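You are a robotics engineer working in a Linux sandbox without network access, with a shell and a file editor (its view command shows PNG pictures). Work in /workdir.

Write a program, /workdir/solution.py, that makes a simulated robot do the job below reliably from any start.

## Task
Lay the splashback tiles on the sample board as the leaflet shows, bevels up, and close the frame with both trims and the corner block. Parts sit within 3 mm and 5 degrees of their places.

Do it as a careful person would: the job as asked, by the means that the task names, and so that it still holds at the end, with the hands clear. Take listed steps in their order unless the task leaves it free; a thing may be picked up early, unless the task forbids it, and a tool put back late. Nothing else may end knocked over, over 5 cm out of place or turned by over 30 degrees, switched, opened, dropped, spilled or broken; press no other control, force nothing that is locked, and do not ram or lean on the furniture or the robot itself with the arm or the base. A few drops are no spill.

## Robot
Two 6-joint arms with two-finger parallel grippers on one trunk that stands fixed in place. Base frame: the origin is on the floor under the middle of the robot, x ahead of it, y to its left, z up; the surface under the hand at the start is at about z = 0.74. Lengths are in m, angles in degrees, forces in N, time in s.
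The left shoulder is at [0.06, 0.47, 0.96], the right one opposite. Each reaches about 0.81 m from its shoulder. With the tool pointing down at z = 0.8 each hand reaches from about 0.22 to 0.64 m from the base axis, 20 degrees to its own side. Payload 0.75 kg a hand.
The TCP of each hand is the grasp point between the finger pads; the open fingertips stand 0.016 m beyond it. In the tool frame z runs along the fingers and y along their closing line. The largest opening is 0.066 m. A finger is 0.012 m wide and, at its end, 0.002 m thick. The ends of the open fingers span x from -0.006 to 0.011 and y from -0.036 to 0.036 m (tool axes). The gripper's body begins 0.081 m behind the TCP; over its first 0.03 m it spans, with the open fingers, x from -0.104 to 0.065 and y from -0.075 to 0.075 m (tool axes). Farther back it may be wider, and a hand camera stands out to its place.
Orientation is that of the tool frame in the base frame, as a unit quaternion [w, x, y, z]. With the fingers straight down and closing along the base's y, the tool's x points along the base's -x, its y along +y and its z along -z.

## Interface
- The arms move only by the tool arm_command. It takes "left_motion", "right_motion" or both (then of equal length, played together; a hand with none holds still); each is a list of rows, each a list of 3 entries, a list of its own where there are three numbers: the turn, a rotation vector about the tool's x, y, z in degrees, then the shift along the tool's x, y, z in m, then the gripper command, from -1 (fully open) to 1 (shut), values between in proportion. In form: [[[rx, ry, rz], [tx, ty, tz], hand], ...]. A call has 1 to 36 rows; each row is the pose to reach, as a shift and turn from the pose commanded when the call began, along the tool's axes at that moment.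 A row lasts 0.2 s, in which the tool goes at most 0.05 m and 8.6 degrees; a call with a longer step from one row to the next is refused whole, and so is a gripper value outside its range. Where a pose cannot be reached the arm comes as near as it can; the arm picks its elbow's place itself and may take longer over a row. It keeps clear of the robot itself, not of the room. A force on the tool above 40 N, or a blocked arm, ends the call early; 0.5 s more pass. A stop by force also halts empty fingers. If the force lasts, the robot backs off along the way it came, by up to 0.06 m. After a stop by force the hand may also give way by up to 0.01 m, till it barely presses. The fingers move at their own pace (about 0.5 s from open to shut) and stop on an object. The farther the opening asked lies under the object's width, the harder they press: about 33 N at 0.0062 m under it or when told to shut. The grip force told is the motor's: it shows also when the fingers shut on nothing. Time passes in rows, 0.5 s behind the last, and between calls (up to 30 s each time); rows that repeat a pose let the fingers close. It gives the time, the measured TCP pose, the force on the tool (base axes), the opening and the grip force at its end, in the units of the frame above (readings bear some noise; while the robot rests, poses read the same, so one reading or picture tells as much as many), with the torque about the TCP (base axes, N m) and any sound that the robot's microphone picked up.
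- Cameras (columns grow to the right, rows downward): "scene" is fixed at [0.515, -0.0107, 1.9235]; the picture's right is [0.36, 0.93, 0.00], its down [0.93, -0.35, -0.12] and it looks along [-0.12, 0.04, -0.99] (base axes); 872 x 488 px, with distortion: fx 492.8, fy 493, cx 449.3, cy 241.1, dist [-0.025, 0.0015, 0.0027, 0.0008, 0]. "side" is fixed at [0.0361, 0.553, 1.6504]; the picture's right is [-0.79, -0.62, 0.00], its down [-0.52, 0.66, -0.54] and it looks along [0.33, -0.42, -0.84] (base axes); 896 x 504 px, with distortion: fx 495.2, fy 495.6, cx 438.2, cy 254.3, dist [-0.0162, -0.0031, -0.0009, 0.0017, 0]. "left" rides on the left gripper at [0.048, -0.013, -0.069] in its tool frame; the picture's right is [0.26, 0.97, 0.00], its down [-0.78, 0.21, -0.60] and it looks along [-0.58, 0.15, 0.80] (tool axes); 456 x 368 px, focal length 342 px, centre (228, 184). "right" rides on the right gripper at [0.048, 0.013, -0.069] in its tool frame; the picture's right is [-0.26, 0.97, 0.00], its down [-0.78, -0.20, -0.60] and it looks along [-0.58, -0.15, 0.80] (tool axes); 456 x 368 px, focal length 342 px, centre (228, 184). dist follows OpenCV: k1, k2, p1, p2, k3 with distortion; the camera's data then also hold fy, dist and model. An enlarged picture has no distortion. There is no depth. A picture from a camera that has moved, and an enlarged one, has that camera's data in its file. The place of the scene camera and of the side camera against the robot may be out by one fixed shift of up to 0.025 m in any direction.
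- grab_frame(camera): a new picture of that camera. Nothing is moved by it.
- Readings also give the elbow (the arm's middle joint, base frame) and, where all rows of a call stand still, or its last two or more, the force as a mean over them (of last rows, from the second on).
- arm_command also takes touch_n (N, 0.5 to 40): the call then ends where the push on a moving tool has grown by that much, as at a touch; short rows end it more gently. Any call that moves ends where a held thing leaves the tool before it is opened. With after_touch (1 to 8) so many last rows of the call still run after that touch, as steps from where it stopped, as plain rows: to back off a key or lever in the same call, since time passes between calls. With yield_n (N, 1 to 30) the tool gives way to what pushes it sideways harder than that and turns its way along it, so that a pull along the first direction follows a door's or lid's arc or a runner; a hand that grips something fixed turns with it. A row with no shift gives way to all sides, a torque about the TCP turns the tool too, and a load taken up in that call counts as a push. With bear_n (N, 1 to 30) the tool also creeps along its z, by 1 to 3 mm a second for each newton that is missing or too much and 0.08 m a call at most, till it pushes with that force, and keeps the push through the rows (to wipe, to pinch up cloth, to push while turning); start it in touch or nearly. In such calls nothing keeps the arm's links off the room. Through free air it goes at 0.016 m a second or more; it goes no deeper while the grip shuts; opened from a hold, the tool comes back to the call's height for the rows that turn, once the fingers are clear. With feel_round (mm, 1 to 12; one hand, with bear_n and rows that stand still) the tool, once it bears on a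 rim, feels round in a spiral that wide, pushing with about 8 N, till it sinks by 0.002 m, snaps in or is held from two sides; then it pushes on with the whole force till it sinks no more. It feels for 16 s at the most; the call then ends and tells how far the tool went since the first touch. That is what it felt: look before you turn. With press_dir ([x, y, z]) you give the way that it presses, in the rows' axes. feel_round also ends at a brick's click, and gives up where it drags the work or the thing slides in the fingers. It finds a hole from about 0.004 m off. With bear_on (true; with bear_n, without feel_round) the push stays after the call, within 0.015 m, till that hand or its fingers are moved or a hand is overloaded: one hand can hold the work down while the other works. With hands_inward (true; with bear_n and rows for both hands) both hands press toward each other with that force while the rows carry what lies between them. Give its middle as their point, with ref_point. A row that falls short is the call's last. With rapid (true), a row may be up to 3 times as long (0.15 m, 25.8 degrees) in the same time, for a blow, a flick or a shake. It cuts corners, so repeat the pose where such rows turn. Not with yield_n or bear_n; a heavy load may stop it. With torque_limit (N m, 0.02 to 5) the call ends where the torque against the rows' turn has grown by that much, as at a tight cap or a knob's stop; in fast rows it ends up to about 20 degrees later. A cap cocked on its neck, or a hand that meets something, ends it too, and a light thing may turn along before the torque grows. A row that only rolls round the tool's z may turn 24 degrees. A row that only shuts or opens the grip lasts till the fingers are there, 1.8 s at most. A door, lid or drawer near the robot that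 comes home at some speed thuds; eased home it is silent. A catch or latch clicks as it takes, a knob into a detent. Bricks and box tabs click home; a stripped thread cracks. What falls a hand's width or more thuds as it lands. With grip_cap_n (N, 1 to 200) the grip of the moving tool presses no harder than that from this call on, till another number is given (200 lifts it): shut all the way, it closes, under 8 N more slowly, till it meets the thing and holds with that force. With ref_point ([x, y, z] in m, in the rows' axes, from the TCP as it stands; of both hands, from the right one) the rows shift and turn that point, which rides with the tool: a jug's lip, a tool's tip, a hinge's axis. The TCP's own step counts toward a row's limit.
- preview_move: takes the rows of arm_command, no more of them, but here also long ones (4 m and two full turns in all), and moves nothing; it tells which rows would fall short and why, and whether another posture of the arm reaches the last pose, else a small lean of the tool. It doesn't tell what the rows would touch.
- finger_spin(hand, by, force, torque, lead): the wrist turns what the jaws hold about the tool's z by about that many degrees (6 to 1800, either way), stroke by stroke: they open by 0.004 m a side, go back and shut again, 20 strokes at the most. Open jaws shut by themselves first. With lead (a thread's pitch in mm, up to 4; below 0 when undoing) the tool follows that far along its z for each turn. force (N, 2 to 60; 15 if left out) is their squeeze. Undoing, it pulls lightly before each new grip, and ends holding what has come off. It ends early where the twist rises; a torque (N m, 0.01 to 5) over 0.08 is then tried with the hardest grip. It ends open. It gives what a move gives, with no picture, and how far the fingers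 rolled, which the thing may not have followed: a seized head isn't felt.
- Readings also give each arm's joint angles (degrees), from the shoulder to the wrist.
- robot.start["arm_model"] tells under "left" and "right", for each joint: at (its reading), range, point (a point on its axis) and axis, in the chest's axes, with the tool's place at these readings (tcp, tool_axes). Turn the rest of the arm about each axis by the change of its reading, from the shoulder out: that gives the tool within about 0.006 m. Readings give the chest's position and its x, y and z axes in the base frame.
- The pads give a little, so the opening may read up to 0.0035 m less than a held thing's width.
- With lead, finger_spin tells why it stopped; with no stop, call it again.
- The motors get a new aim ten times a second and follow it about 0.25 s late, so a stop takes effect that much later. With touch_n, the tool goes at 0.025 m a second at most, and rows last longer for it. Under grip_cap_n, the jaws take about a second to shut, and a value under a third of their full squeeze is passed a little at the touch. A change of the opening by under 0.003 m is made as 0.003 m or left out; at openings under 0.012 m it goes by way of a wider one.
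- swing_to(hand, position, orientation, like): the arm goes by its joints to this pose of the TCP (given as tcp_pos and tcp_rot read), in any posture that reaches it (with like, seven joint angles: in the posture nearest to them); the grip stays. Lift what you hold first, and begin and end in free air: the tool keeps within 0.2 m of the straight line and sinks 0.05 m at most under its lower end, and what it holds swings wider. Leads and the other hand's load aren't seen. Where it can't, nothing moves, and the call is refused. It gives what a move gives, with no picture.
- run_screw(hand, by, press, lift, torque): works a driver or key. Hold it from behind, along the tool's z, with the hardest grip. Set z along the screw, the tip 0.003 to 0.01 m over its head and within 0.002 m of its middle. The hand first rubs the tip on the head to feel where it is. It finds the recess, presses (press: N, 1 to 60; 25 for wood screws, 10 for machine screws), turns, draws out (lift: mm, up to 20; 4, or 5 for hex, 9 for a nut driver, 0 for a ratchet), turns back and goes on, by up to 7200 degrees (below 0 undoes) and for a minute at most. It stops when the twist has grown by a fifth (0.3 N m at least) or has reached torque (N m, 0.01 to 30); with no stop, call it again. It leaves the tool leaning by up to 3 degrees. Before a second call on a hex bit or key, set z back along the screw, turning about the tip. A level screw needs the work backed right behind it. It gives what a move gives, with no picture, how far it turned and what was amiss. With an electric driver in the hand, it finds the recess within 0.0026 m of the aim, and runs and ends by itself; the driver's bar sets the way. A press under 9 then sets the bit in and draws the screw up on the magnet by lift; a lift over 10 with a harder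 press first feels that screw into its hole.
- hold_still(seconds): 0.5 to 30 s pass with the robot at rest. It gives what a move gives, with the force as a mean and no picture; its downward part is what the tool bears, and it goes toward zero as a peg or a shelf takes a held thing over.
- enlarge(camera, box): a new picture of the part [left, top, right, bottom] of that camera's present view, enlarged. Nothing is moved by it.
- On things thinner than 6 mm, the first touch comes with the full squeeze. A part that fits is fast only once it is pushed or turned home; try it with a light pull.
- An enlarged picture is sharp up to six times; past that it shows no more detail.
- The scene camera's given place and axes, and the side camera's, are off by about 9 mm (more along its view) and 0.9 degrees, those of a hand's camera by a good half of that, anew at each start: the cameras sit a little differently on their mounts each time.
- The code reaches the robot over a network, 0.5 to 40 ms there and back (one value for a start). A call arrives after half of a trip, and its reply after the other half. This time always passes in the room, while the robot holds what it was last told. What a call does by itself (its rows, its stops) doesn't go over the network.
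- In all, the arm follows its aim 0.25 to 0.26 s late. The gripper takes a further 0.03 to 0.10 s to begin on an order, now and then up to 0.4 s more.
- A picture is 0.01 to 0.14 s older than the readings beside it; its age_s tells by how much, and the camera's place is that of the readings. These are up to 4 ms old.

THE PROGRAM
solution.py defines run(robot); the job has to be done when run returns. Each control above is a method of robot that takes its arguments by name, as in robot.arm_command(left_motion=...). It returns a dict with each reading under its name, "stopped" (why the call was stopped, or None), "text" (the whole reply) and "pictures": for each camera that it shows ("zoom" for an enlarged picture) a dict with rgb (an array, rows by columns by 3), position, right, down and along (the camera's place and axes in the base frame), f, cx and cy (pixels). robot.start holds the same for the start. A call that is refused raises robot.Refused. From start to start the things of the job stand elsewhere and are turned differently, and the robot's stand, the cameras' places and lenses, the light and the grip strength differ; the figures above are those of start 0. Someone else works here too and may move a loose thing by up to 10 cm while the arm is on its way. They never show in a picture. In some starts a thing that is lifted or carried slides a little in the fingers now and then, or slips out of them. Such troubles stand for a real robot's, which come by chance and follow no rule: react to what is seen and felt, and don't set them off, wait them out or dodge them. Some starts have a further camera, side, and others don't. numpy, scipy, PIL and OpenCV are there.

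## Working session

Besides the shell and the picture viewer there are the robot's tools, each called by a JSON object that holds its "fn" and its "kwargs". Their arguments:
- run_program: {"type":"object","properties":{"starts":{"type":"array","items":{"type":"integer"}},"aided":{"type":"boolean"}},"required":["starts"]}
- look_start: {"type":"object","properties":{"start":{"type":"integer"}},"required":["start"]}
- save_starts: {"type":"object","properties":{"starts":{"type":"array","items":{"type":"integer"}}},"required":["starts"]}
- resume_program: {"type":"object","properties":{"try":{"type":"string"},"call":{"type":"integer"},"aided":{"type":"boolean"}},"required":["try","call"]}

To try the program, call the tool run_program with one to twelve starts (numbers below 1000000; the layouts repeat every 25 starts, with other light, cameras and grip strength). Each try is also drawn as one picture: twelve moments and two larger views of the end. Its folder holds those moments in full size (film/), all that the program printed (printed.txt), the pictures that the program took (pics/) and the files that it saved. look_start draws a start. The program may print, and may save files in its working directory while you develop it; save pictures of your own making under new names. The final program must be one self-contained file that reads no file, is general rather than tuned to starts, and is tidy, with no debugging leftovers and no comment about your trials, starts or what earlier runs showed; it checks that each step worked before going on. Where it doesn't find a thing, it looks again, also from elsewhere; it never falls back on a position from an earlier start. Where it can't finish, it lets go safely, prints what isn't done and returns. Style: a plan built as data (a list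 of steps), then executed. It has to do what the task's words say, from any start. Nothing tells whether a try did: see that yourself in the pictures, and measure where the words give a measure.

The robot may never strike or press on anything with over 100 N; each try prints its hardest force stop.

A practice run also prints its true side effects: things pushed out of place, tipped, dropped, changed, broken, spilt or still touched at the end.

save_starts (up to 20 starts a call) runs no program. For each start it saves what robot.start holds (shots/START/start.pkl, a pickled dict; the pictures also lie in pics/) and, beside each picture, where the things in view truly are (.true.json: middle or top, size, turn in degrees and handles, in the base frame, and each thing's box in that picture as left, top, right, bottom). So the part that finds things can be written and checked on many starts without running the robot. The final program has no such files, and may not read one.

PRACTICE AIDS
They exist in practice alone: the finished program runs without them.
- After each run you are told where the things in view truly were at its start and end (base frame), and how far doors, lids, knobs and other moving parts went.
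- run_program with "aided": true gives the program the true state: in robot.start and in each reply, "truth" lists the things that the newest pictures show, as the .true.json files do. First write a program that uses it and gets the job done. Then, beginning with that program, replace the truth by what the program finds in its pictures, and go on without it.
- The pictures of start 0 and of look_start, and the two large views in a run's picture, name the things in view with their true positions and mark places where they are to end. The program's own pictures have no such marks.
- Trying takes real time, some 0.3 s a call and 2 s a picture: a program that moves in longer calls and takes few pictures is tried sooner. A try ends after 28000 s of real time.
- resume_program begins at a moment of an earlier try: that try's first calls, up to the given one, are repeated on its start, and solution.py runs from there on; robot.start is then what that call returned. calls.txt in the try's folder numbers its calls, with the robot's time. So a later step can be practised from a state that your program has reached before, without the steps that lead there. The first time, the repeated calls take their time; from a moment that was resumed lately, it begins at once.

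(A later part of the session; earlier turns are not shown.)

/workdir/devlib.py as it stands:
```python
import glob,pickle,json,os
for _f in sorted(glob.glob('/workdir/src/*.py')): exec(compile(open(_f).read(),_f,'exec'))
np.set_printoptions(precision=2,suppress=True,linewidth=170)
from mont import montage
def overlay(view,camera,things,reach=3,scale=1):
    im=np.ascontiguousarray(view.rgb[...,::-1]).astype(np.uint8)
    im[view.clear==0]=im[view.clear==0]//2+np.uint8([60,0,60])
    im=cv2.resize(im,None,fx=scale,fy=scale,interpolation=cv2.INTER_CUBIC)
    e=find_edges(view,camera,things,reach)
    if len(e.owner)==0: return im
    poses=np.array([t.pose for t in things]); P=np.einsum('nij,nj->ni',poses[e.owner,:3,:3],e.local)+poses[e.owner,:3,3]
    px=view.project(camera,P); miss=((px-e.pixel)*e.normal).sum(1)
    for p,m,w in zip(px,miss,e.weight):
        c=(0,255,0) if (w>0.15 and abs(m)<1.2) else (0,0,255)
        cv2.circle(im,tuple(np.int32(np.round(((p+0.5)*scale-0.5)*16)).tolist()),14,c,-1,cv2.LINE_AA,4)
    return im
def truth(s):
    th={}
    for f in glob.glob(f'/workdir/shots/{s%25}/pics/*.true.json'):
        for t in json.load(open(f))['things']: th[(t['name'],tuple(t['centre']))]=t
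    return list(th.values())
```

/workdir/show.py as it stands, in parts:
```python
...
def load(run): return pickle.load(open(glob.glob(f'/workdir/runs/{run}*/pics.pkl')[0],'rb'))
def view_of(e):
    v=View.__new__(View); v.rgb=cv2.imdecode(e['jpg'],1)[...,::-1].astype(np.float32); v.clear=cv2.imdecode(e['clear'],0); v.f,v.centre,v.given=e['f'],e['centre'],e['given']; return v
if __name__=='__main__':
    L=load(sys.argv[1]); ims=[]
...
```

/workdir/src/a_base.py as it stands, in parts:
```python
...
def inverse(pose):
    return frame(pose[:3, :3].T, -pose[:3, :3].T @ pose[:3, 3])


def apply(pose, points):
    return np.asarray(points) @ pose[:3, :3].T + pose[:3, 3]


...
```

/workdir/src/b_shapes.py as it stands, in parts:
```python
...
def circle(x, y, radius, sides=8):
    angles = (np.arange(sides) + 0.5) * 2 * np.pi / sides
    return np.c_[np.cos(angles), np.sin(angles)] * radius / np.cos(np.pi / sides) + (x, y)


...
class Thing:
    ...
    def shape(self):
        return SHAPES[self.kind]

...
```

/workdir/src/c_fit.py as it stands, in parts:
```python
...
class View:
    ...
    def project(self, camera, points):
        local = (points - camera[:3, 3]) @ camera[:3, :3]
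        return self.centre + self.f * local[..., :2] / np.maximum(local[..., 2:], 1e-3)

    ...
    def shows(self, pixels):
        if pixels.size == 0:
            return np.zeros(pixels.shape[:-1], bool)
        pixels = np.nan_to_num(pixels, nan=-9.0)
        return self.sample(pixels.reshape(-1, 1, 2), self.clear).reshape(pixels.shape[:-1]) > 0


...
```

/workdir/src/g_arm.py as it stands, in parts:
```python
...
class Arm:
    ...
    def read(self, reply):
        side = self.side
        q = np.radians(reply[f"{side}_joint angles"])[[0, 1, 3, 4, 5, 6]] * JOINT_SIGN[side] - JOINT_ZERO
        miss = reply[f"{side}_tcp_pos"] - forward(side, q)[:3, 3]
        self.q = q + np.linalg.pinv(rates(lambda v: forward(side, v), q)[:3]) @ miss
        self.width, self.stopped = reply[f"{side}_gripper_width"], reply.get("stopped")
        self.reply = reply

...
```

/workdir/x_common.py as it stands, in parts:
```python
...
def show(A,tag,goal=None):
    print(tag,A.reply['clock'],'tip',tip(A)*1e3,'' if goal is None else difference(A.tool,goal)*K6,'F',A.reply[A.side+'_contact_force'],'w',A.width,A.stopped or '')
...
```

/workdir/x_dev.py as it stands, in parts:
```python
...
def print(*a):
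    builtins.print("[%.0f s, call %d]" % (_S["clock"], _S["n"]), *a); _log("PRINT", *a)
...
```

```bash
cd /workdir; head -130 runs/013_start0/trace.txt | cut -c1-250
```

```text
   0.0    0 DO ('prepare', [])
   3.2   11   survey: pics to #8; 17 parts, missing []; laid: 
   3.2   11   CALIBRATE right
  15.6   12     TEXT ["right joints allow a turn about the tool's z of: [170.0, -170.0]"]
  16.7   13       TEXT ["right joints allow a turn about the tool's z of: [170.0, -170.0]"]
  16.7   13     set_fingers: asked 33.0 width 33.0 force 0.1
  17.9   15       TEXT ["right joints allow a turn about the tool's z of: [170.0, -170.0]"]
  17.9   15     set_fingers: asked 66.0 width 66.0 force 0.1
  17.9   17     look#9 True fits 1 share 0.89 of 448 tool moved [  1.8 -13.7  -1.7] [ 0.2  4.4 -4.8] refuted 
  22.3   18     TEXT ["right joints allow a turn about the tool's z of: [250.0, -90.0]"]
  22.3   19     look#10 True fits 1 share 0.95 of 579 tool moved [ 0.2 -0.2  0.9] [ 0.3 -0.   0.1] refuted 
  25.7   20     TEXT ["right joints allow a turn about the tool's z of: [270.0, -70.0]"]
  25.7   21     look#11 True fits 1 share 0.97 of 146 tool moved [ 1.   0.5 -0.3] [ 0.2 -0.2 -0.2] refuted 
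  33.6   22     TEXT ["right joints allow a turn about the tool's z of: [90.0, -260.0]"]
  33.6   23     look#12 True fits 1 share 0.93 of 466 tool moved [-0.2  0.  -0.3] [-0.2 -0.   0.2] refuted 
  37.5   24     TEXT ["right joints allow a turn about the tool's z of: [70.0, -270.0]"]
  37.5   25     look#13 True fits 1 share 0.95 of 534 tool moved [ 0.2 -1.8  0.5] [ 0.1 -0.1 -0.2] refuted 
  37.5   25   calibrate: errors [-1.6 -0.2  0.   2.5  3.5  2.2] [10.6 -5.2 -0.8]
  37.5   25   CALIBRATE left
  43.6   26       TEXT ["right joints allow a turn about the tool's z of: [180.0, -170.0]"]
  47.7   28     TEXT ["left joints allow a turn about the tool's z of: [170.0, -170.0]"]
  48.8   29       TEXT ["left joints allow a turn about the tool's z of: [170.0, -170.0]"]
  48.8   29     set_fingers: asked 33.0 width 33.0 force 0.1
  49.9   31       TEXT ["left joints allow a turn about the tool's z of: [170.0, -170.0]"]
  49.9   31     set_fingers: asked 66.0 width 66.0 force 0.0
  49.9   33     look#14 True fits 1 share 0.84 of 673 tool moved [ 8.6 -7.7  0.4] [-1.5  1.4  0.8] refuted 
  54.2   34     TEXT ["left joints allow a turn about the tool's z of: [250.0, -90.0]"]
  54.2   35     look#15 True fits 1 share 0.95 of 475 tool moved [-0.7 -1.4 -0.2] [ 0.2 -0.6 -0. ] refuted 
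  58.3   36     TEXT ["left joints allow a turn about the tool's z of: [280.0, -70.0]"]
  58.3   37     look#16 True fits 1 share 0.96 of 112 tool moved [-1.7  0.2 -1. ] [ 0.  -0.1  0. ] refuted 
  66.2   38     TEXT ["left joints allow a turn about the tool's z of: [100.0, -250.0]"]
  66.2   39     look#17 True fits 1 share 0.73 of 760 tool moved [-0.3 -0.  -0.2] [-0.1 -0.2  0.3] refuted 
  70.1   40     TEXT ["left joints allow a turn about the tool's z of: [70.0, -270.0]"]
  70.1   41     look#18 True fits 1 share 0.83 of 517 tool moved [-0.3  1.1  0.3] [ 0.1 -0.   0. ] refuted 
  70.1   41   calibrate: errors [-0.4 -0.3  0.4 -1.6 -0.3 -0.8] [14.8 -3.  -0.9]
  70.1   41 DO ('lay', ['the black tile in row 1, place 1'])
  70.1   41   CARRY left black tile [646.6 323.5 740. ] cost 2.3 tilt 37 off 0 spots 38
  74.3   42     TEXT ["left joints allow a turn about the tool's z of: [80.0, -270.0]"]
  74.3   43     look#19 True fits 1 share 0.98 of 126 tool moved [-0.4  0.6  0.4] [ 0.2 -0.1 -0.1] black tile [58. 24.] [58. 26.] vs guess [ 0.1  0.  -0.  -0.  -0.   0.1] b(20.3 236.8 0.0 | 0.0 0.0 -55.3)  refuted 
  74.3   43     TAKE 
  75.9   44       TEXT ["left joints allow a turn about the tool's z of: [90.0, -260.0]"]
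  76.6   45       TEXT ["left joints allow a turn about the tool's z of: [90.0, -260.0]"]
  76.6   45       settle x1 True miss [1.7 0.4 0.3] rot [ 0.1 -0.   0.2] F [-7.6 -0.3  1.5]
  78.2   46         TEXT ["left joints allow a turn about the tool's z of: [80.0, -260.0]"]
  78.2   46       glide: miss [ 0.2  1.5 -1. ] rot [ 0.4 -0.2  0.1] F [-6.3  0.6  3.6]
  78.2   46       settle x0 True miss [ 0.2  1.5 -1. ] rot [ 0.4 -0.2  0.1] F [-6.3  0.6  3.6]
  79.3   47         TEXT ["left joints allow a turn about the tool's z of: [80.0, -260.0]"]
  79.3   47       set_fingers: asked 40.1 width 48.1 force 26.6
  79.3   47     take: width 48.1 miss [ 1.   1.  -0.8] rot [ 0.1 -0.3  0.2] F [-7.1  0.3  3.2]
  79.3   47     PUT 
  82.8   48       TEXT ["left joints allow a turn about the tool's z of: [100.0, -250.0]"]
  82.8   49       look#20 True fits 1 share 0.59 of 458 tool moved [ 0.3  0.3 -0.2] [-0.2  0.  -0.1] black tile [37.  6.] [40.  9.] vs guess [ 0.4 -0.3 -0.6  0.4 -0.2 -0.3] b(-52.6 -54.0 34.8 | -0.1 0.6 -90.6) slot[-27.3  -4.1  23.2] max 27.8 refuted
  83.9   50         TEXT ["left joints allow a turn about the tool's z of: [90.0, -250.0]"]
  83.9   50       glide: miss [-1.9  0.3 -3.8] rot [ 0.3  0.1 -0.3] F [ 0.4 -0.3  3. ]
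  84.6   51       TEXT ["left joints allow a turn about the tool's z of: [90.0, -250.0]"]
  84.6   51       settle x1 True miss [ 0.7  0.5 -0.6] rot [-0.1  0.   0.4] F [ 4.1 -1.8 -5.7]
  86.0   52         TEXT ["left joints allow a turn about the tool's z of: [90.0, -250.0]"]
  86.0   52       glide: miss [ 1.9 -0.7  1.9] rot [ 0.  -0.2 -0. ] F [-10.7   6.1   4.9]
  86.9   53         TEXT ["left joints allow a turn about the tool's z of: [90.0, -250.0]"]
  86.9   53       set_fingers: asked 56.1 width 56.1 force 0.1
  88.0   54       TEXT ["left joints allow a turn about the tool's z of: [100.0, -250.0]"]
  89.8   55       TEXT ["left joints allow a turn about the tool's z of: [90.0, -260.0]"]
  89.8   56       look#21 True fits 1 share 0.67 of 710 tool moved [-0.5 -0.5  0. ] [0.1 0.  0. ] black tile [58. 23.] [58. 26.] vs guess [-0.8 -3.1 -0.  -0.   0.   0.1] b(-49.2 -56.0 11.6 | 0.0 0.0 -89.5) slot[-23.9  -6.1  -0. ] max 24.3 refuted ['s
  95.3   57     TEXT ["left joints allow a turn about the tool's z of: [170.0, -180.0]"]
  96.0   67   survey: pics to #30; 17 parts, missing []; laid: black[-23.6  -3.6  -0. ] max 24.0
  96.0   67   PUSH left black tile shift [28.8  4.1  0. ] tilt 25 cost 0.3 expect slot[1.2 0.7 0. ] max 1.2
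 102.6   68     TEXT ["left joints allow a turn about the tool's z of: [130.0, -210.0]"]
 103.3   69     TEXT ["left joints allow a turn about the tool's z of: [130.0, -210.0]"]
 104.0   70     TEXT ["left joints allow a turn about the tool's z of: [130.0, -210.0]"]
 104.0   70     settle x2 True miss [ 0.5 -0.1  1.5] rot [-0.  -0.1  0.1] F [ 7.4 -9.5 -4.1]
 105.5   71       TEXT ["left joints allow a turn about the tool's z of: [130.0, -210.0]"]
 105.5   71     glide: miss [-1.6  0.7 -2.7] rot [0.1 0.4 0.1] F [-1.9  1.1  2.5]
 106.3   72     TEXT ["left joints allow a turn about the tool's z of: [130.0, -210.0]"]
 107.0   73     TEXT ["left joints allow a turn about the tool's z of: [130.0, -210.0]"]
 107.0   73     settle x2 False miss [-0.3 -0.9  1.4] rot [-0.1  0.1 -0.1] F [ 0.6 -0.9  2.1]
 109.0   74       TEXT ["left joints allow a turn about the tool's z of: [130.0, -210.0]"]
 109.0   74     glide: miss [-1.4 -3.8 -0.3] rot [-0.4  0.1 -0.3] F [-9.6  8.4  1.3]
 109.7   75     TEXT ["left joints allow a turn about the tool's z of: [130.0, -210.0]"]
 110.4   76     TEXT ["left joints allow a turn about the tool's z of: [130.0, -210.0]"]
 110.4   76     settle x2 True miss [-0.1  0.2  0.7] rot [0.1 0.  0.3] F [ 9.9 -9.1 -3.8]
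 111.5   77       TEXT ["left joints allow a turn about the tool's z of: [130.0, -210.0]"]
 111.5   77     glide: miss [-1.4 -2.6  0.6] rot [-0.2 -0.2 -0. ] F [ 9.9 -9.8 -4.2]
 112.5   78     TEXT ["left joints allow a turn about the tool's z of: [130.0, -210.0]"]
 113.8   79     TEXT ["left joints allow a turn about the tool's z of: [120.0, -220.0]"]
 113.8   80     look#31 True fits 1 share 0.66 of 541 tool moved [ 0.4 -0.1  0.2] [-0.1  0.1 -0.1] black tile [42. 14.] [43. 18.] vs guess [-0.2 -3.2  0.  -0.  -0.  -0.1] b(-24.2 -52.4 11.6 | 0.0 0.0 -90.1) slot[ 1.1 -2.5  0. ] max 2.6 refuted ['shor
 118.9   81     TEXT ["left joints allow a turn about the tool's z of: [170.0, -170.0]"]
 119.6   91   survey: pics to #40; 17 parts, missing []; laid: black[ 0.5 -2.9  0. ] max 2.9
 119.6   91   PUSH right black tile shift [0.8 7.6 0. ] tilt 33 cost 0.6 expect slot[1.2 0.7 0. ] max 1.2
 126.2   92     TEXT ["right joints allow a turn about the tool's z of: [140.0, -210.0]"]
 126.2   92     settle x0 True miss [ 0.3 -0.5  0. ] rot [ 0.2  0.1 -0.2] F [-9.9 -7.9  2.1]
 127.7   93       TEXT ["right joints allow a turn about the tool's z of: [140.0, -210.0]"]
 127.7   93     glide: miss [ 0.2 -0.6 -0.7] rot [-0.1  0.2  0. ] F [-8.6 -8.2  3.4]
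 127.7   93     settle x0 True miss [ 0.2 -0.6 -0.7] rot [-0.1  0.2  0. ] F [-8.6 -8.2  3.4]
 128.8   94       TEXT ["right joints allow a turn about the tool's z of: [140.0, -210.0]"]
 128.8   94     glide: miss [ 1.7 -1.7 -1.3] rot [ 0.1  0.  -0.1] F [-9.7 -9.5  2.9]
 129.6   95     TEXT ["right joints allow a turn about the tool's z of: [140.0, -210.0]"]
 130.3   96     TEXT ["right joints allow a turn about the tool's z of: [140.0, -210.0]"]
 130.3   96     settle x2 True miss [ 0.3 -0.1  0.4] rot [ 0.   0.  -0.2] F [-8.8 -8.6  1.4]
 131.4   97       TEXT ["right joints allow a turn about the tool's z of: [140.0, -210.0]"]
 131.4   97     glide: miss [-2.3 -1.6 -0.3] rot [-0.1  0.4  0.2] F [ 4.5  3.5 -5.1]
 132.4   98     TEXT ["right joints allow a turn about the tool's z of: [140.0, -210.0]"]
 133.8   99     TEXT ["right joints allow a turn about the tool's z of: [130.0, -210.0]"]
 133.8  100     look#41 True fits 1 share 0.91 of 126 tool moved [-0.3  0.2 -1. ] [0.1 0.  0. ] black tile [27. 20.] [29. 23.] vs guess [-0.1  0.2  0.   0.   0.  -0.1] b(-24.1 -49.0 11.6 | 0.0 0.0 -90.1) slot[1.1 0.9 0. ] max 1.2 refuted 
 133.8  100 DO ('lay', ['the black tile in row 1, place 2'])
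 133.8  100   CARRY right black tile [ 525.8 -301.2  740. ] cost 2.9 tilt 12 off 0 spots 42
 138.3  101     TEXT ["right joints allow a turn about the tool's z of: [170.0, -170.0]"]
 138.3  102     look#42 True fits 1 share 0.98 of 208 tool moved [ 0.   1.5 -0.1] [0.1 0.2 0.2] black tile [54. 13.] [54. 13.] vs guess [ 0.4  0.2  0.   0.  -0.   0.1] b(-90.2 -389.6 -0.0 | 0.0 -0.0 19.6)  refuted 
 138.3  102     TAKE 
 139.7  103       TEXT ["right joints allow a turn about the tool's z of: [170.0, -170.0]"]
 139.7  103       settle x0 True miss [-2.   0.2  0. ] rot [-0.2  0.4  0.3] F [-5.9 -2.4  1.7]
 141.3  104         TEXT ["right joints allow a turn about the tool's z of: [170.0, -170.0]"]
 141.3  104       glide: miss [-0.4  0.2  1. ] rot [-0.  0.  0.] F [-0.1  0.5  3. ]
 141.3  104       settle x0 True miss [-0.4  0.2  1. ] rot [-0.  0.  0.] F [-0.1  0.5  3. ]
 142.4  105         TEXT ["right joints allow a turn about the tool's z of: [170.0, -170.0]"]
 142.4  105       set_fingers: asked 40.1 width 48.1 force 27.4
 142.4  105     take: width 48.1 miss [-0.1  0.3  0.9] rot [ 0.  -0.1  0. ] F [-0.2  0.4  7. ]
 142.4  105     PUT 
 146.9  106       TEXT ["right joints allow a turn about the tool's z of: [230.0, -120.0]"]
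 146.9  107       look#43 True fits 1 share 0.89 of 377 tool moved [-0.2 -2.4 -0.9] [-0.  -0.1 -0.1] black tile [27. 13.] [34. 13.] vs guess [ 0.   0.4 -1.5 -0.9  0.1 -0.6] b(-98.2 -149.9 34.1 | 0.1 1.0 89.5) slot[-72.9  -1.   22.5] max 73.4 refuted 
 148.0  108         TEXT ["right joints allow a turn about the tool's z of: [230.0, -120.0]"]
 148.0  108       glide: miss [-1.   0.2 -0.8] rot [-0.1  0.   0.1] F [12.9 12.3 -3.6]
 148.0  108       settle x0 True miss [-1.   0.2 -0.8] rot [-0.1  0.   0.1] F [12.9 12.3 -3.6]
 149.3  109         TEXT ["right joints allow a turn about the tool's z of: [230.0, -120.0]"]
 149.3  109       glide: miss [-1.4 -1.6  0.8] rot [ 0.  -0.1 -0.2] F [-9.7 -8.9  6.7]
 150.3  110         TEXT ["right joints allow a turn about the tool's z of: [230.0, -120.0]"]
 150.3  110       set_fingers: asked 56.1 width 56.3 force 0.4
 151.4  111       TEXT ["right joints allow a turn about the tool's z of: [230.0, -120.0]"]
 152.8  112       TEXT ["right joints allow a turn about the tool's z of: [230.0, -110.0]"]
 152.8  113       look#44 True fits 1 share 0.97 of 675 tool moved [0.2 0.5 0.5] [ 0. -0.  0.] black tile [53. 13.] [54. 13.] vs guess [-0.3 -1.6 -0.  -0.   0.   0.6] b(-101.7 -151.3 11.6 | -0.0 -0.0 90.5) slot[-76.5  -2.4  -0. ] max 76.9 refuted 
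 152.8  113   PUSH right black tile shift [39.  -0.6  0. ] tilt 25 cost 0.3 expect slot[-41.5  -2.6   0. ] max 41.5
```

```bash
cd /workdir && cat > tr.sh <<'E'
# tr.sh RUN [pattern] : filtered trace
grep -v "joints allow a turn about the tool's z of: \[[-0-9., ]*\]\"\]$" runs/$1*/trace.txt | grep -E "${2:-.}" | sed -E 's/ +/ /g; s/\[ /[/g; s/refuted $//; s/tool moved/tm/; s/ fits 1//' 
E
bash tr.sh 013 'DO|CARRY|PUSH|BEAR|look#|survey|PRINT|trouble|TEXT' | sed -n '30,130p' | sed -E 's/tm \[[^]]*\] \[[^]]*\]//' | cut -c1-220
```

```text
 166.0 125 look#45 True share 0.90 of 487  black tile [51. 13.] [51. 13.] vs guess [0.4 1.1 -0. 0. 0. 0.7] b(-66.3 -150.5 11.6 | -0.0 -0.0 90.7) slot[-41.1 -1.6 0. ] max 41.7 
 166.0 125 PUSH right black tile shift [34.3 -1.1 0. ] tilt 25 cost 0.3 expect slot[-10.8 -2.4 0. ] max 10.8
 177.5 136 look#46 True share 0.91 of 512  black tile [55. 10.] [55. 13.] vs guess [-0.5 3.5 0. 0. -0. 2.2] b(-36.6 -147.8 11.6 | -0.0 -0.0 92.2) slot[-11.3 1.1 0. ] max 13.3 
 177.5 136 PUSH right black tile shift [16.9 0.5 0. ] tilt 25 cost 0.3 expect slot[1.2 0.7 0. ] max 1.2
 187.9 146 look#47 True share 0.94 of 579  black tile [54. 13.] [54. 13.] vs guess [-0.2 0.3 0. 0. -0. -0.3] b(-24.3 -147.9 11.6 | -0.0 -0.0 89.7) slot[1. 1. 0.] max 1.2 
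 187.9 146 DO ('lay', ['the black tile in row 1, place 3'])
 187.9 146 CARRY left black tile [442.2 238.2 740. ] cost 2.0 tilt 22 off 0 spots 1
 200.0 150 look#48 True share 0.70 of 1072  black tile [58. 16.] [58. 22.] vs guess [0. 0.5 -0. -0. 0. 0.1] b(-182.8 148.8 0.0 | 0.0 0.0 -95.9) refuted ['short trim']
 209.3 156 look#49 True share 0.78 of 434  black tile [40. 13.] [41. 13.] vs guess [-1. -1.9 -0.4 0.3 -0.1 -0. ] b(-172.7 -120.4 37.2 | -0.0 0.8 -89.3) slot[-48.5 -70.5 25.6] max 70.8 
 217.0 164 look#50 True share 0.79 of 625  black tile [57. 13.] [57. 19.] vs guess [0.7 2.4 -0. -0. 0. 0.1] b(-170.0 -116.2 11.6 | 0.0 0.0 -88.9) slot[-45.7 -66.3 -0. ] max 66.8 refuted ['corner block']
 222.6 175 survey: pics to #59; 17 parts, missing []; laid: black[0.5 -1.7 0. ] max 1.8; black[0.5 1. 0. ] max 1.0; black[-45.7 -67.2 -0. ] max 67.5
 230.4 177 look#60 True share 0.92 of 212  black tile [54. 20.] [56. 20.] vs guess [0.2 0.3 -0. 0. 0. 0.1] b(-169.7 -116.8 11.6 | 0.0 0.0 -89.2) slot[-45.5 -66.9 -0. ] max 67.3 
 230.4 177 BEAR_ON right at [456.8 -26.1 776.4] shift [-17.5 -30.3 -15. ] tilt 15
 244.8 192 survey: pics to #69; 17 parts, missing []; laid: black[0.5 -1.7 0. ] max 1.8; black[0.5 1. 0. ] max 1.0; black[-57.3 -87.5 -0. ] max 87.8
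 253.7 194 look#70 True share 0.88 of 315  black tile [52. 17.] [56. 18.] vs guess [0.4 0.1 -0. 0. 0. 0.1] b(-181.2 -137.3 11.6 | -0.0 -0.0 90.8) slot[-56.9 -87.4 -0. ] max 87.7 
 253.7 194 BEAR_ON right at [447.1 -45.7 776.8] shift [-35. 0. -15.] tilt 0
 267.9 209 survey: pics to #79; 17 parts, missing []; laid: black[0.5 -1.7 0. ] max 1.8; black[0.5 1. 0. ] max 1.0; black[-79.5 -85.9 -0. ] max 87.0
 276.5 211 look#80 True share 0.88 of 293  black tile [46. 18.] [47. 18.] vs guess [0.5 0.1 -0. 0. 0. 0.1] b(-203.3 -135.6 11.6 | -0.0 -0.0 87.5) slot[-79. -85.7 -0. ] max 86.8 
 276.5 211 BEAR_ON right at [416.4 -38.1 776.8] shift [17.5 -30.3 -15. ] tilt 0
 290.6 226 survey: pics to #89; 17 parts, missing []; laid: black[0.5 -1.7 0. ] max 1.8; black[0.5 1. 0. ] max 1.0; black[-70.5 -95.5 -0. ] max 96.7
 298.8 228 look#90 True share 0.85 of 295  black tile [44. 19.] [51. 19.] vs guess [0.9 0.3 -0. -0. 0. 0.1] b(-193.8 -145.1 11.6 | -0.0 -0.0 87.5) slot[-69.6 -95.2 -0. ] max 96.3 
 298.8 228 BEAR_ON right at [432.5 -54.6 776.8] shift [-30.3 17.5 -15. ] tilt 0
 313.4 244 survey: pics to #99; 17 parts, missing []; laid: black[0.5 -1.7 0. ] max 1.8; black[0.5 1. -0. ] max 1.0; black[-87.3 -80.6 -0. ] max 89.4
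 322.1 246 look#100 True share 0.90 of 311  black tile [47. 17.] [50. 18.] vs guess [0.5 0. -0. 0. 0. 0. ] b(-211.1 -130.4 11.6 | -0.0 -0.0 87.6) slot[-86.8 -80.5 -0. ] max 88.9 
 322.1 246 BEAR_ON right at [408.6 -32.8 776.8] shift [17.5 -30.3 -15. ] tilt 0
 336.2 261 survey: pics to #109; 17 parts, missing []; laid: black[0.5 -1.7 0. ] max 1.8; black[0.5 1. -0. ] max 1.0; black[-75.6 -93.2 -0. ] max 94.2
 345.0 263 look#110 True share 0.93 of 266  black tile [50. 20.] [53. 20.] vs guess [0.8 -0.1 0. 0. 0. 0.1] b(-199.1 -143.2 11.6 | -0.0 -0.0 87.8) slot[-74.8 -93.3 -0. ] max 94.3 
 345.0 263 BEAR_ON right at [420.4 -45.8 776.8] shift [17.5 -30.3 -15. ] tilt 0
 360.7 280 survey: pics to #119; 17 parts, missing []; laid: black[0.5 -1.8 0. ] max 1.8; black[0.5 1. -0. ] max 1.0; black[-65. 92.6 -0. ] max 93.8
 369.2 282 look#120 True share 0.89 of 295  black tile [51. 20.] [53. 20.] vs guess [0.5 0.2 -0. 0. 0. 0.3] b(-188.7 -155.1 11.6 | -0.0 -0.0 87.8) slot[-64.5 92.8 -0. ] max 93.8 
 369.2 282 BEAR_ON right at [437.5 -64.7 776.8] shift [-30.3 17.5 -15. ] tilt 0
 384.9 299 survey: pics to #129; 17 parts, missing []; laid: black[0.5 -1.7 0. ] max 1.8; black[0.5 1. -0. ] max 1.0; black[-80.8 -89.6 -0. ] max 90.5
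 393.3 301 look#130 True share 0.92 of 259  black tile [50. 19.] [53. 20.] vs guess [0.5 0.2 -0. 0. 0. 0.1] b(-204.5 -139.3 11.6 | -0.0 -0.0 87.8) slot[-80.3 -89.4 -0. ] max 90.3 
 393.3 301 BEAR_ON right at [415. -41.8 776.8] shift [17.5 -30.3 -15. ] tilt 0
 409.2 318 survey: pics to #139; 17 parts, missing []; laid: black[0.5 -1.7 0. ] max 1.8; black[0.5 1. -0. ] max 1.0; black[-68.6 96.7 -0. ] max 97.6
 418.1 320 look#140 True share 0.87 of 284  black tile [46. 19.] [52. 20.] vs guess [0.6 0.1 0. 0. 0. 0.1] b(-192.3 -151.0 11.6 | -0.0 -0.0 88.1) slot[-68. 96.9 -0. ] max 97.7 
 418.1 320 BEAR_ON right at [433.9 -60.6 776.8] shift [-30.3 17.5 -15. ] tilt 0
 432.6 335 survey: pics to #149; 17 parts, missing []; laid: black[0.5 -1.7 0. ] max 1.8; black[0.5 1. -0. ] max 1.0; black[-84.7 -86.1 -0. ] max 86.4
 441.1 337 look#150 True share 0.92 of 288  black tile [49. 20.] [52. 20.] vs guess [0.7 -0. -0. 0. 0. 0.1] b(-208.3 -136.0 11.6 | -0.0 -0.0 89.6) slot[-84. -86.1 -0. ] max 86.3 
 441.1 337 BEAR_ON right at [411.3 -38.5 776.8] shift [17.5 -30.3 -15. ] tilt 0
 456.0 353 survey: pics to #159; 17 parts, missing []; laid: black[0.5 -1.7 0. ] max 1.8; black[0.5 1. -0. ] max 1.0; black[-71.8 97.1 -0. ] max 97.5
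 464.3 355 look#160 True share 0.92 of 251  black tile [48. 20.] [50. 20.] vs guess [0.6 0.1 -0. 0. 0. 0.2] b(-195.4 -150.6 11.6 | -0.0 -0.0 89.3) slot[-71.2 97.3 -0. ] max 97.6 
 464.3 355 BEAR_ON right at [430.8 -55.1 776.8] shift [-30.3 -17.5 -15. ] tilt 0
 477.9 370 survey: pics to #169; 17 parts, missing []; laid: black[0.5 -1.7 0. ] max 1.8; black[0.5 1. -0. ] max 1.0; black[-90.2 85.5 -0. ] max 91.0
 485.9 372 look#170 True share 0.91 of 243  black tile [49. 20.] [52. 20.] vs guess [0.6 0.1 0. 0. 0. 0.1] b(-213.9 -162.3 11.6 | -0.0 -0.0 89.1) slot[-89.6 85.6 -0. ] max 90.4 
 485.9 372 BEAR_ON right at [403.5 -66.5 776.8] shift [30.3 -17.5 -15. ] tilt 0
 500.1 387 survey: pics to #179; 17 parts, missing []; laid: black[0.5 -1.7 0. ] max 1.8; black[0.5 1. -0. ] max 1.1; black[-74.5 88.5 -0. ] max 88.6
 508.6 389 look#180 True share 0.92 of 244  black tile [52. 18.] [56. 18.] vs guess [0.5 -0. -0. 0. 0. 0.1] b(-198.2 -159.4 11.6 | -0.0 -0.0 90.2) slot[-74. 88.5 -0. ] max 88.6 
 508.6 389 BEAR_ON right at [422.2 -63.2 776.8] shift [17.5 -30.3 -15. ] tilt 0
 522.6 404 survey: pics to #189; 17 parts, missing []; laid: black[0.5 -1.7 0. ] max 1.8; black[0.5 1. -0. ] max 1.0; black[-59.7 73.9 -0. ] max 74.0
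 531.5 406 look#190 True share 0.87 of 293  black tile [47. 19.] [49. 19.] vs guess [0.3 0.2 -0. 0. 0. -0. ] b(-183.7 -173.7 11.6 | -0.0 -0.0 89.9) slot[-59.4 74.2 -0. ] max 74.2 
 531.5 406 BEAR_ON right at [442.2 -83.4 776.8] shift [-30.3 17.5 -15. ] tilt 0
 545.3 421 survey: pics to #199; 17 parts, missing []; laid: black[0.5 -1.7 -0. ] max 1.8; black[0.5 1. -0. ] max 1.0; black[-74.3 87.1 -0. ] max 87.8
 553.6 423 look#200 True share 0.93 of 260  black tile [50. 19.] [54. 20.] vs guess [0.6 0.3 -0. 0. 0. 0. ] b(-197.9 -160.5 11.6 | -0.0 -0.0 88.5) slot[-73.7 87.4 -0. ] max 88.1 
 553.6 423 BEAR_ON right at [422.5 -64.3 776.8] shift [17.5 -30.3 -15. ] tilt 0
 567.6 438 survey: pics to #209; 17 parts, missing []; laid: black[0.5 -1.7 -0. ] max 1.8; black[0.5 1. -0. ] max 1.0; black[-62.6 71.9 -0. ] max 72.6
 575.8 440 look#210 True share 0.87 of 270  black tile [48. 20.] [51. 20.] vs guess [0.4 0.3 0. 0. 0. 0.1] b(-186.4 -175.7 11.6 | -0.0 -0.0 88.5) slot[-62.2 72.2 -0. ] max 72.9 
 575.8 440 BEAR_ON right at [439.4 -85.3 776.8] shift [-30.3 17.5 -15. ] tilt 0
 589.2 455 survey: pics to #219; 17 parts, missing []; laid: black[0.5 -1.7 -0. ] max 1.8; black[0.5 1. -0. ] max 1.0; black[-81.1 85.7 -0. ] max 86.3
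 597.3 457 look#220 True share 0.93 of 228  black tile [50. 19.] [54. 19.] vs guess [0.6 0.4 -0. 0. 0. -0. ] b(-204.8 -161.8 11.6 | -0.0 -0.0 88.6) slot[-80.5 86.1 -0. ] max 86.7 
 597.3 457 BEAR_ON right at [413.8 -67.3 776.8] shift [30.3 -17.5 -15. ] tilt 0
 611.3 472 survey: pics to #229; 17 parts, missing []; laid: black[0.5 -1.7 -0. ] max 1.8; black[0.5 1. -0. ] max 1.0; black[-64. 90.5 -0. ] max 90.7
 619.7 474 look#230 True share 0.90 of 289  black tile [48. 20.] [50. 20.] vs guess [0.3 0.2 0. 0. 0. 0.1] b(-187.9 -157.2 11.6 | -0.0 -0.0 90.5) slot[-63.7 90.7 -0. ] max 90.9 
 619.7 474 BEAR_ON right at [438.2 -66.8 776.8] shift [-30.3 17.5 -15. ] tilt 0
 633.5 489 survey: pics to #239; 17 parts, missing []; laid: black[0.5 -1.7 -0. ] max 1.8; black[0.5 1. -0. ] max 1.0; black[-81. -95.4 -0. ] max 95.6
 641.9 491 look#240 True share 0.91 of 271  black tile [49. 19.] [52. 20.] vs guess [0.4 0.3 -0. -0. 0. 0.1] b(-204.8 -145.0 11.6 | -0.0 -0.0 90.4) slot[-80.6 -95.1 -0. ] max 95.2 
 641.9 491 BEAR_ON right at [414.7 -47.5 776.8] shift [17.5 -30.3 -15. ] tilt 0
 650.5 495 PRINT Trouble: the black tile in row 1, place 3 does not go home.
 657.9 508 survey: pics to #249; 17 parts, missing []; laid: black[0.5 -1.7 -0. ] max 1.8; black[0.5 1. -0. ] max 1.0; black[-67.6 89.6 -0. ] max 89.7
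 666.0 510 look#250 True share 0.89 of 282  black tile [49. 20.] [51. 20.] vs guess [0.5 0.3 -0. -0. 0. 0.1] b(-191.4 -158.0 11.6 | -0.0 -0.0 90.2) slot[-67.1 89.9 -0. ] max 90.0 
 666.0 510 BEAR_ON right at [434.7 -67.6 776.8] shift [-30.3 17.5 -15. ] tilt 0
 683.1 529 survey: pics to #259; 17 parts, missing []; laid: black[0.5 -1.7 -0. ] max 1.8; black[0.5 1. -0. ] max 1.0; black[-83.9 -93.6 -0. ] max 93.8
 691.3 531 look#260 True share 0.93 of 283  black tile [49. 21.] [52. 21.] vs guess [0.5 0.3 0. 0. 0. 0.1] b(-207.7 -143.2 11.6 | -0.0 -0.0 90.6) slot[-83.4 -93.3 -0. ] max 93.5 
 691.3 531 BEAR_ON right at [411.8 -45.7 776.8] shift [17.5 -30.3 -15. ] tilt 0
 705.2 546 survey: pics to #269; 17 parts, missing []; laid: black[0.5 -1.7 -0. ] max 1.8; black[0.5 1. -0. ] max 1.1; black[-71.1 88.9 -0. ] max 89.1
 713.5 548 look#270 True share 0.91 of 267  black tile [49. 20.] [51. 20.] vs guess [0.5 0.3 -0. 0. 0. 0.1] b(-194.8 -158.8 11.6 | -0.0 -0.0 90.6) slot[-70.6 89.1 -0. ] max 89.4 
 713.5 548 BEAR_ON right at [431.2 -68.2 776.8] shift [-30.3 17.5 -15. ] tilt 0
 727.1 563 survey: pics to #279; 17 parts, missing []; laid: black[0.5 -1.7 -0. ] max 1.8; black[0.5 1. -0. ] max 1.0; black[-84. -92.2 -0. ] max 92.4
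 735.5 565 look#280 True share 0.93 of 267  black tile [46. 19.] [49. 20.] vs guess [0.5 0.2 0. 0. 0. 0.1] b(-207.7 -141.9 11.6 | -0.0 -0.0 90.6) slot[-83.5 -92. -0. ] max 92.3 
 735.5 565 BEAR_ON right at [411.8 -44.3 776.8] shift [17.5 -30.3 -15. ] tilt 0
 749.6 580 survey: pics to #289; 17 parts, missing []; laid: black[0.5 -1.7 -0. ] max 1.8; black[0.5 1. -0. ] max 1.0; black[-71.5 92.9 -0. ] max 93.2
 757.8 582 look#290 True share 0.91 of 251  black tile [48. 21.] [52. 21.] vs guess [0.6 0.2 -0. 0. 0. 0. ] b(-195.1 -154.8 11.6 | -0.0 -0.0 90.9) slot[-70.9 93.1 -0. ] max 93.5 
 757.8 582 BEAR_ON right at [431. -59.3 776.8] shift [-30.3 -17.5 -15. ] tilt 0
 771.6 597 survey: pics to #299; 17 parts, missing []; laid: black[0.5 -1.7 -0. ] max 1.8; black[0.5 1. -0. ] max 1.0
 808.0 599 look#300 True share 0.99 of 72  black tile [54. 17.] [54. 18.] vs guess [-0.1 0.3 -0. -0. -0. 0.1] b(-213.9 388.6 0.0 | -0.0 -0.0 166.9) 
 808.0 599 BEAR_ON left at [413.1 479. 765.2] shift [35. 0. -15.] tilt 0
 814.2 603 TEXT ["left joints allow a turn about the tool's z of: [170.0, -170.0]", 'stopped in row 5 (left hand): the force on the tool passed its limit at 44 N (the readings are from after the stop); the commanded pose
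 814.2 603 !! trouble in bear_on the left arm was stopped: stopped in row 5 (left hand): the force on the tool passed its limit at 44 N (the readings are from after the stop); the commanded pose is now the measured one
 814.2 603 PRINT Trouble: the left arm was stopped: stopped in row 5 (left hand): the force on the tool passed its limit at 44 N (the readings are from after the stop); the commanded pose is now the measured one.
 823.5 616 survey: pics to #309; 17 parts, missing []; laid: black[0.5 -1.7 -0. ] max 1.8; black[0.5 1. -0. ] max 1.0
 860.0 618 look#310 True share 0.99 of 69  black tile [53. 15.] [53. 16.] vs guess [-0.1 0.5 0. -0. -0. 0.1] b(-211.8 389.4 0.0 | -0.0 -0.0 166.2) 
 860.0 618 BEAR_ON left at [415.3 479.8 765.2] shift [35. 0. -15.] tilt 0
 865.5 621 TEXT ["left joints allow a turn about the tool's z of: [170.0, -180.0]", 'stopped in row 4 (left hand): the force on the tool passed its limit at 51 N (the readings are from after the stop); the commanded pose
 865.5 621 !! trouble in bear_on the left arm was stopped: stopped in row 4 (left hand): the force on the tool passed its limit at 51 N (the readings are from after the stop); the commanded pose is now the measured one
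 865.5 621 PRINT Trouble: the left arm was stopped: stopped in row 4 (left hand): the force on the tool passed its limit at 51 N (the readings are from after the stop); the commanded pose is now the measured one.
 874.8 634 survey: pics to #319; 17 parts, missing []; laid: black[0.5 -1.7 -0. ] max 1.8; black[0.5 1. -0. ] max 1.0
 911.2 636 look#320 True share 0.97 of 71  black tile [53. 16.] [54. 17.] vs guess [-0.1 -0.1 -0. -0. -0. 0. ] b(-210.5 389.4 0.0 | -0.0 -0.0 166.8) 
 911.2 636 BEAR_ON left at [416.5 479.7 765.2] shift [35. 0. -15.] tilt 0
 916.7 639 TEXT ["left joints allow a turn about the tool's z of: [170.0, -170.0]", 'stopped in row 4 (left hand): the force on the tool passed its limit at 45 N (the readings are from after the stop); the commanded pose
 916.7 639 !! trouble in bear_on the left arm was stopped: stopped in row 4 (left hand): the force on the tool passed its limit at 45 N (the readings are from after the stop); the commanded pose is now the measured one
 916.7 639 PRINT Trouble: the left arm was stopped: stopped in row 4 (left hand): the force on the tool passed its limit at 45 N (the readings are from after the stop); the commanded pose is now the measured one.
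```

```bash
cd /workdir && python3 show.py 013 20 21 43 49
```

```text
(no output)
```

View /workdir/v/a.jpg

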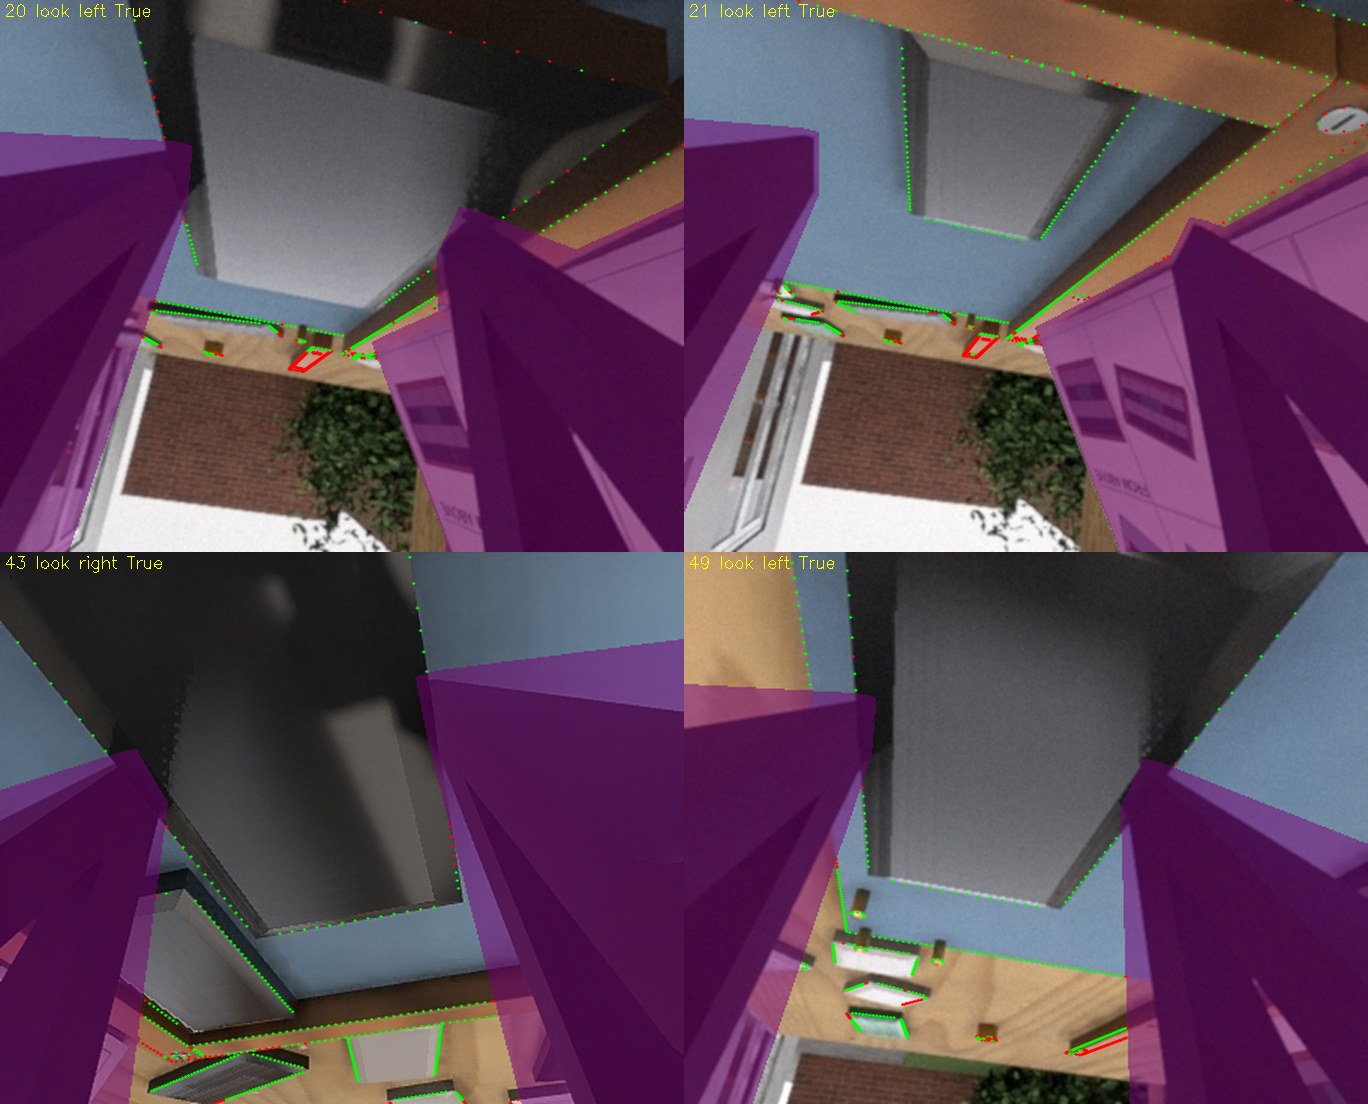

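```bash
cd /workdir && cat > t24.py <<'E'
from show import *
L=load('013'); ims=[]
for i in range(51,60):
    e=L[i]; v=view_of(e); th=[Thing(*t) for t in e['after']]
    c=apply(th[0].pose,(-0.03,-0.08,0.02)); p=v.project(e['camera'],c)
    if v.shows(p[None])[0]:
        print(i,p,v.rgb.shape,v.f)
        sc=4
        x,y=np.int32(p); x0,y0=max(x-170,0),max(y-90,0)
        im=overlay(v,e['camera'],th,2,sc)[y0*sc:(y+90)*sc,x0*sc:(x+170)*sc]
        ims.append(im)
cv2.imwrite('v/a.jpg',max(ims,key=lambda i:i.size))
E
python3 t24.py
```

```text
55 [481.27 391.25] (487, 872, 3) 1493.1
56 [481.05  17.25] (487, 872, 3) 1481.8
```

View /workdir/v/a.jpg

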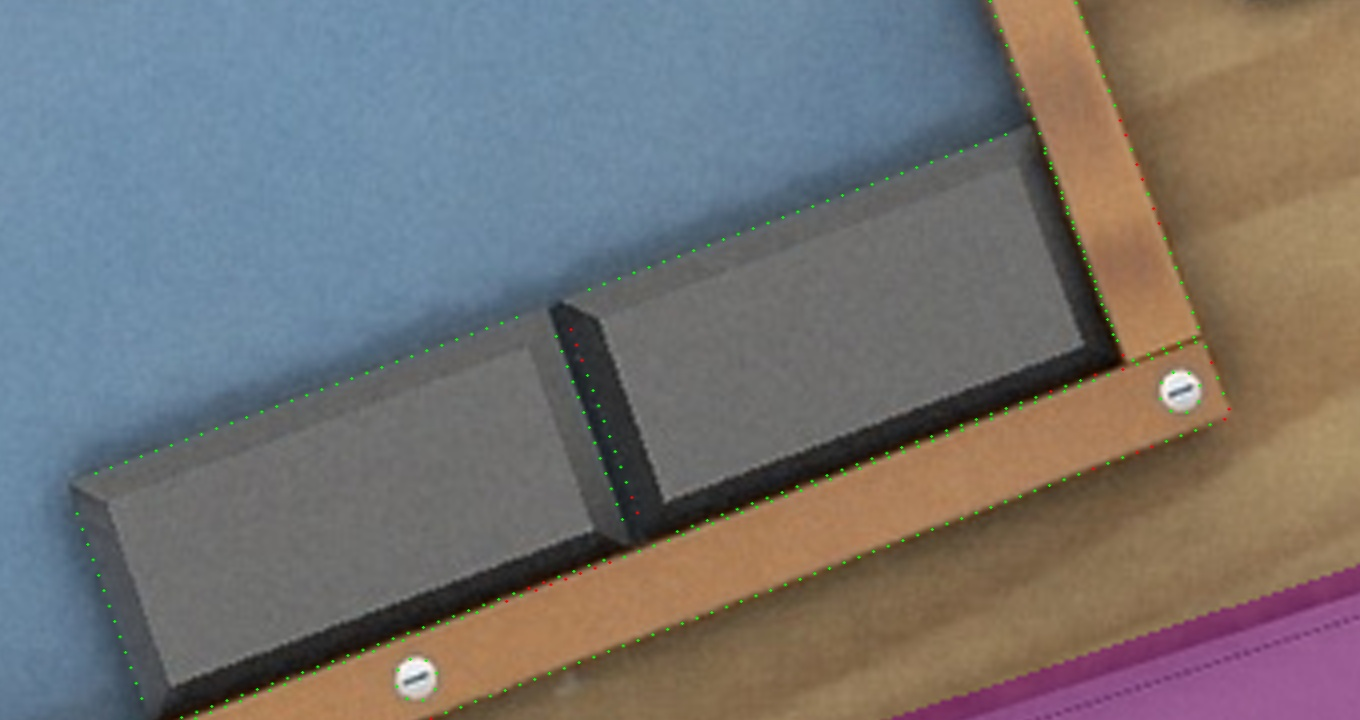

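```bash
cd /workdir && cat >> show.py <<'E'
def wire(v,camera,things,sc,box):
    x0,y0,x1,y1=box
    im=cv2.resize(np.ascontiguousarray(v.rgb[y0:y1,x0:x1,::-1]).astype(np.uint8),None,fx=sc,fy=sc,interpolation=cv2.INTER_CUBIC)
    for k,t in enumerate(things):
        for s in t.shape.solids:
            for j in (1,2):
                P=s.points[:,j]
                if np.isnan(P).any(): continue
                for p in v.project(camera,apply(t.pose,P)):
                    cv2.circle(im,tuple(np.int32(np.round(((p-(x0,y0)+0.5)*sc-0.5)*16)).tolist()),18,[(0,255,255),(0,255,0),(0,0,255),(255,255,0),(255,0,255)][k%5],-1,cv2.LINE_AA,4)
    return im
E
python3 - <<'E'
s=open('/workdir/show.py').read()
i=s.index("if __name__"); j=s.index("def wire")
open('/workdir/show.py','w').write(s[:i]+s[j:]+s[i:j])
E
cat > t24.py <<'E'
from show import *
L=load('013')
e=L[55]; v=view_of(e); th=[Thing(*t) for t in e['after']]
for t in th:
    b=inverse(th[0].pose)@t.pose
    if b[2,3]>0.005: print(t.kind,b[:3,3]*1e3)
x,y=481,391
cv2.imwrite('v/a.jpg',wire(v,e['camera'],th,6,(x-60,y-90,x+150,y+50)))
E
python3 t24.py
```

```text
black tile [ -24.76 -150.63   11.6 ]
black tile [-24.76 -48.89  11.6 ]
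black tile [-169.95 -117.12   11.59]
```

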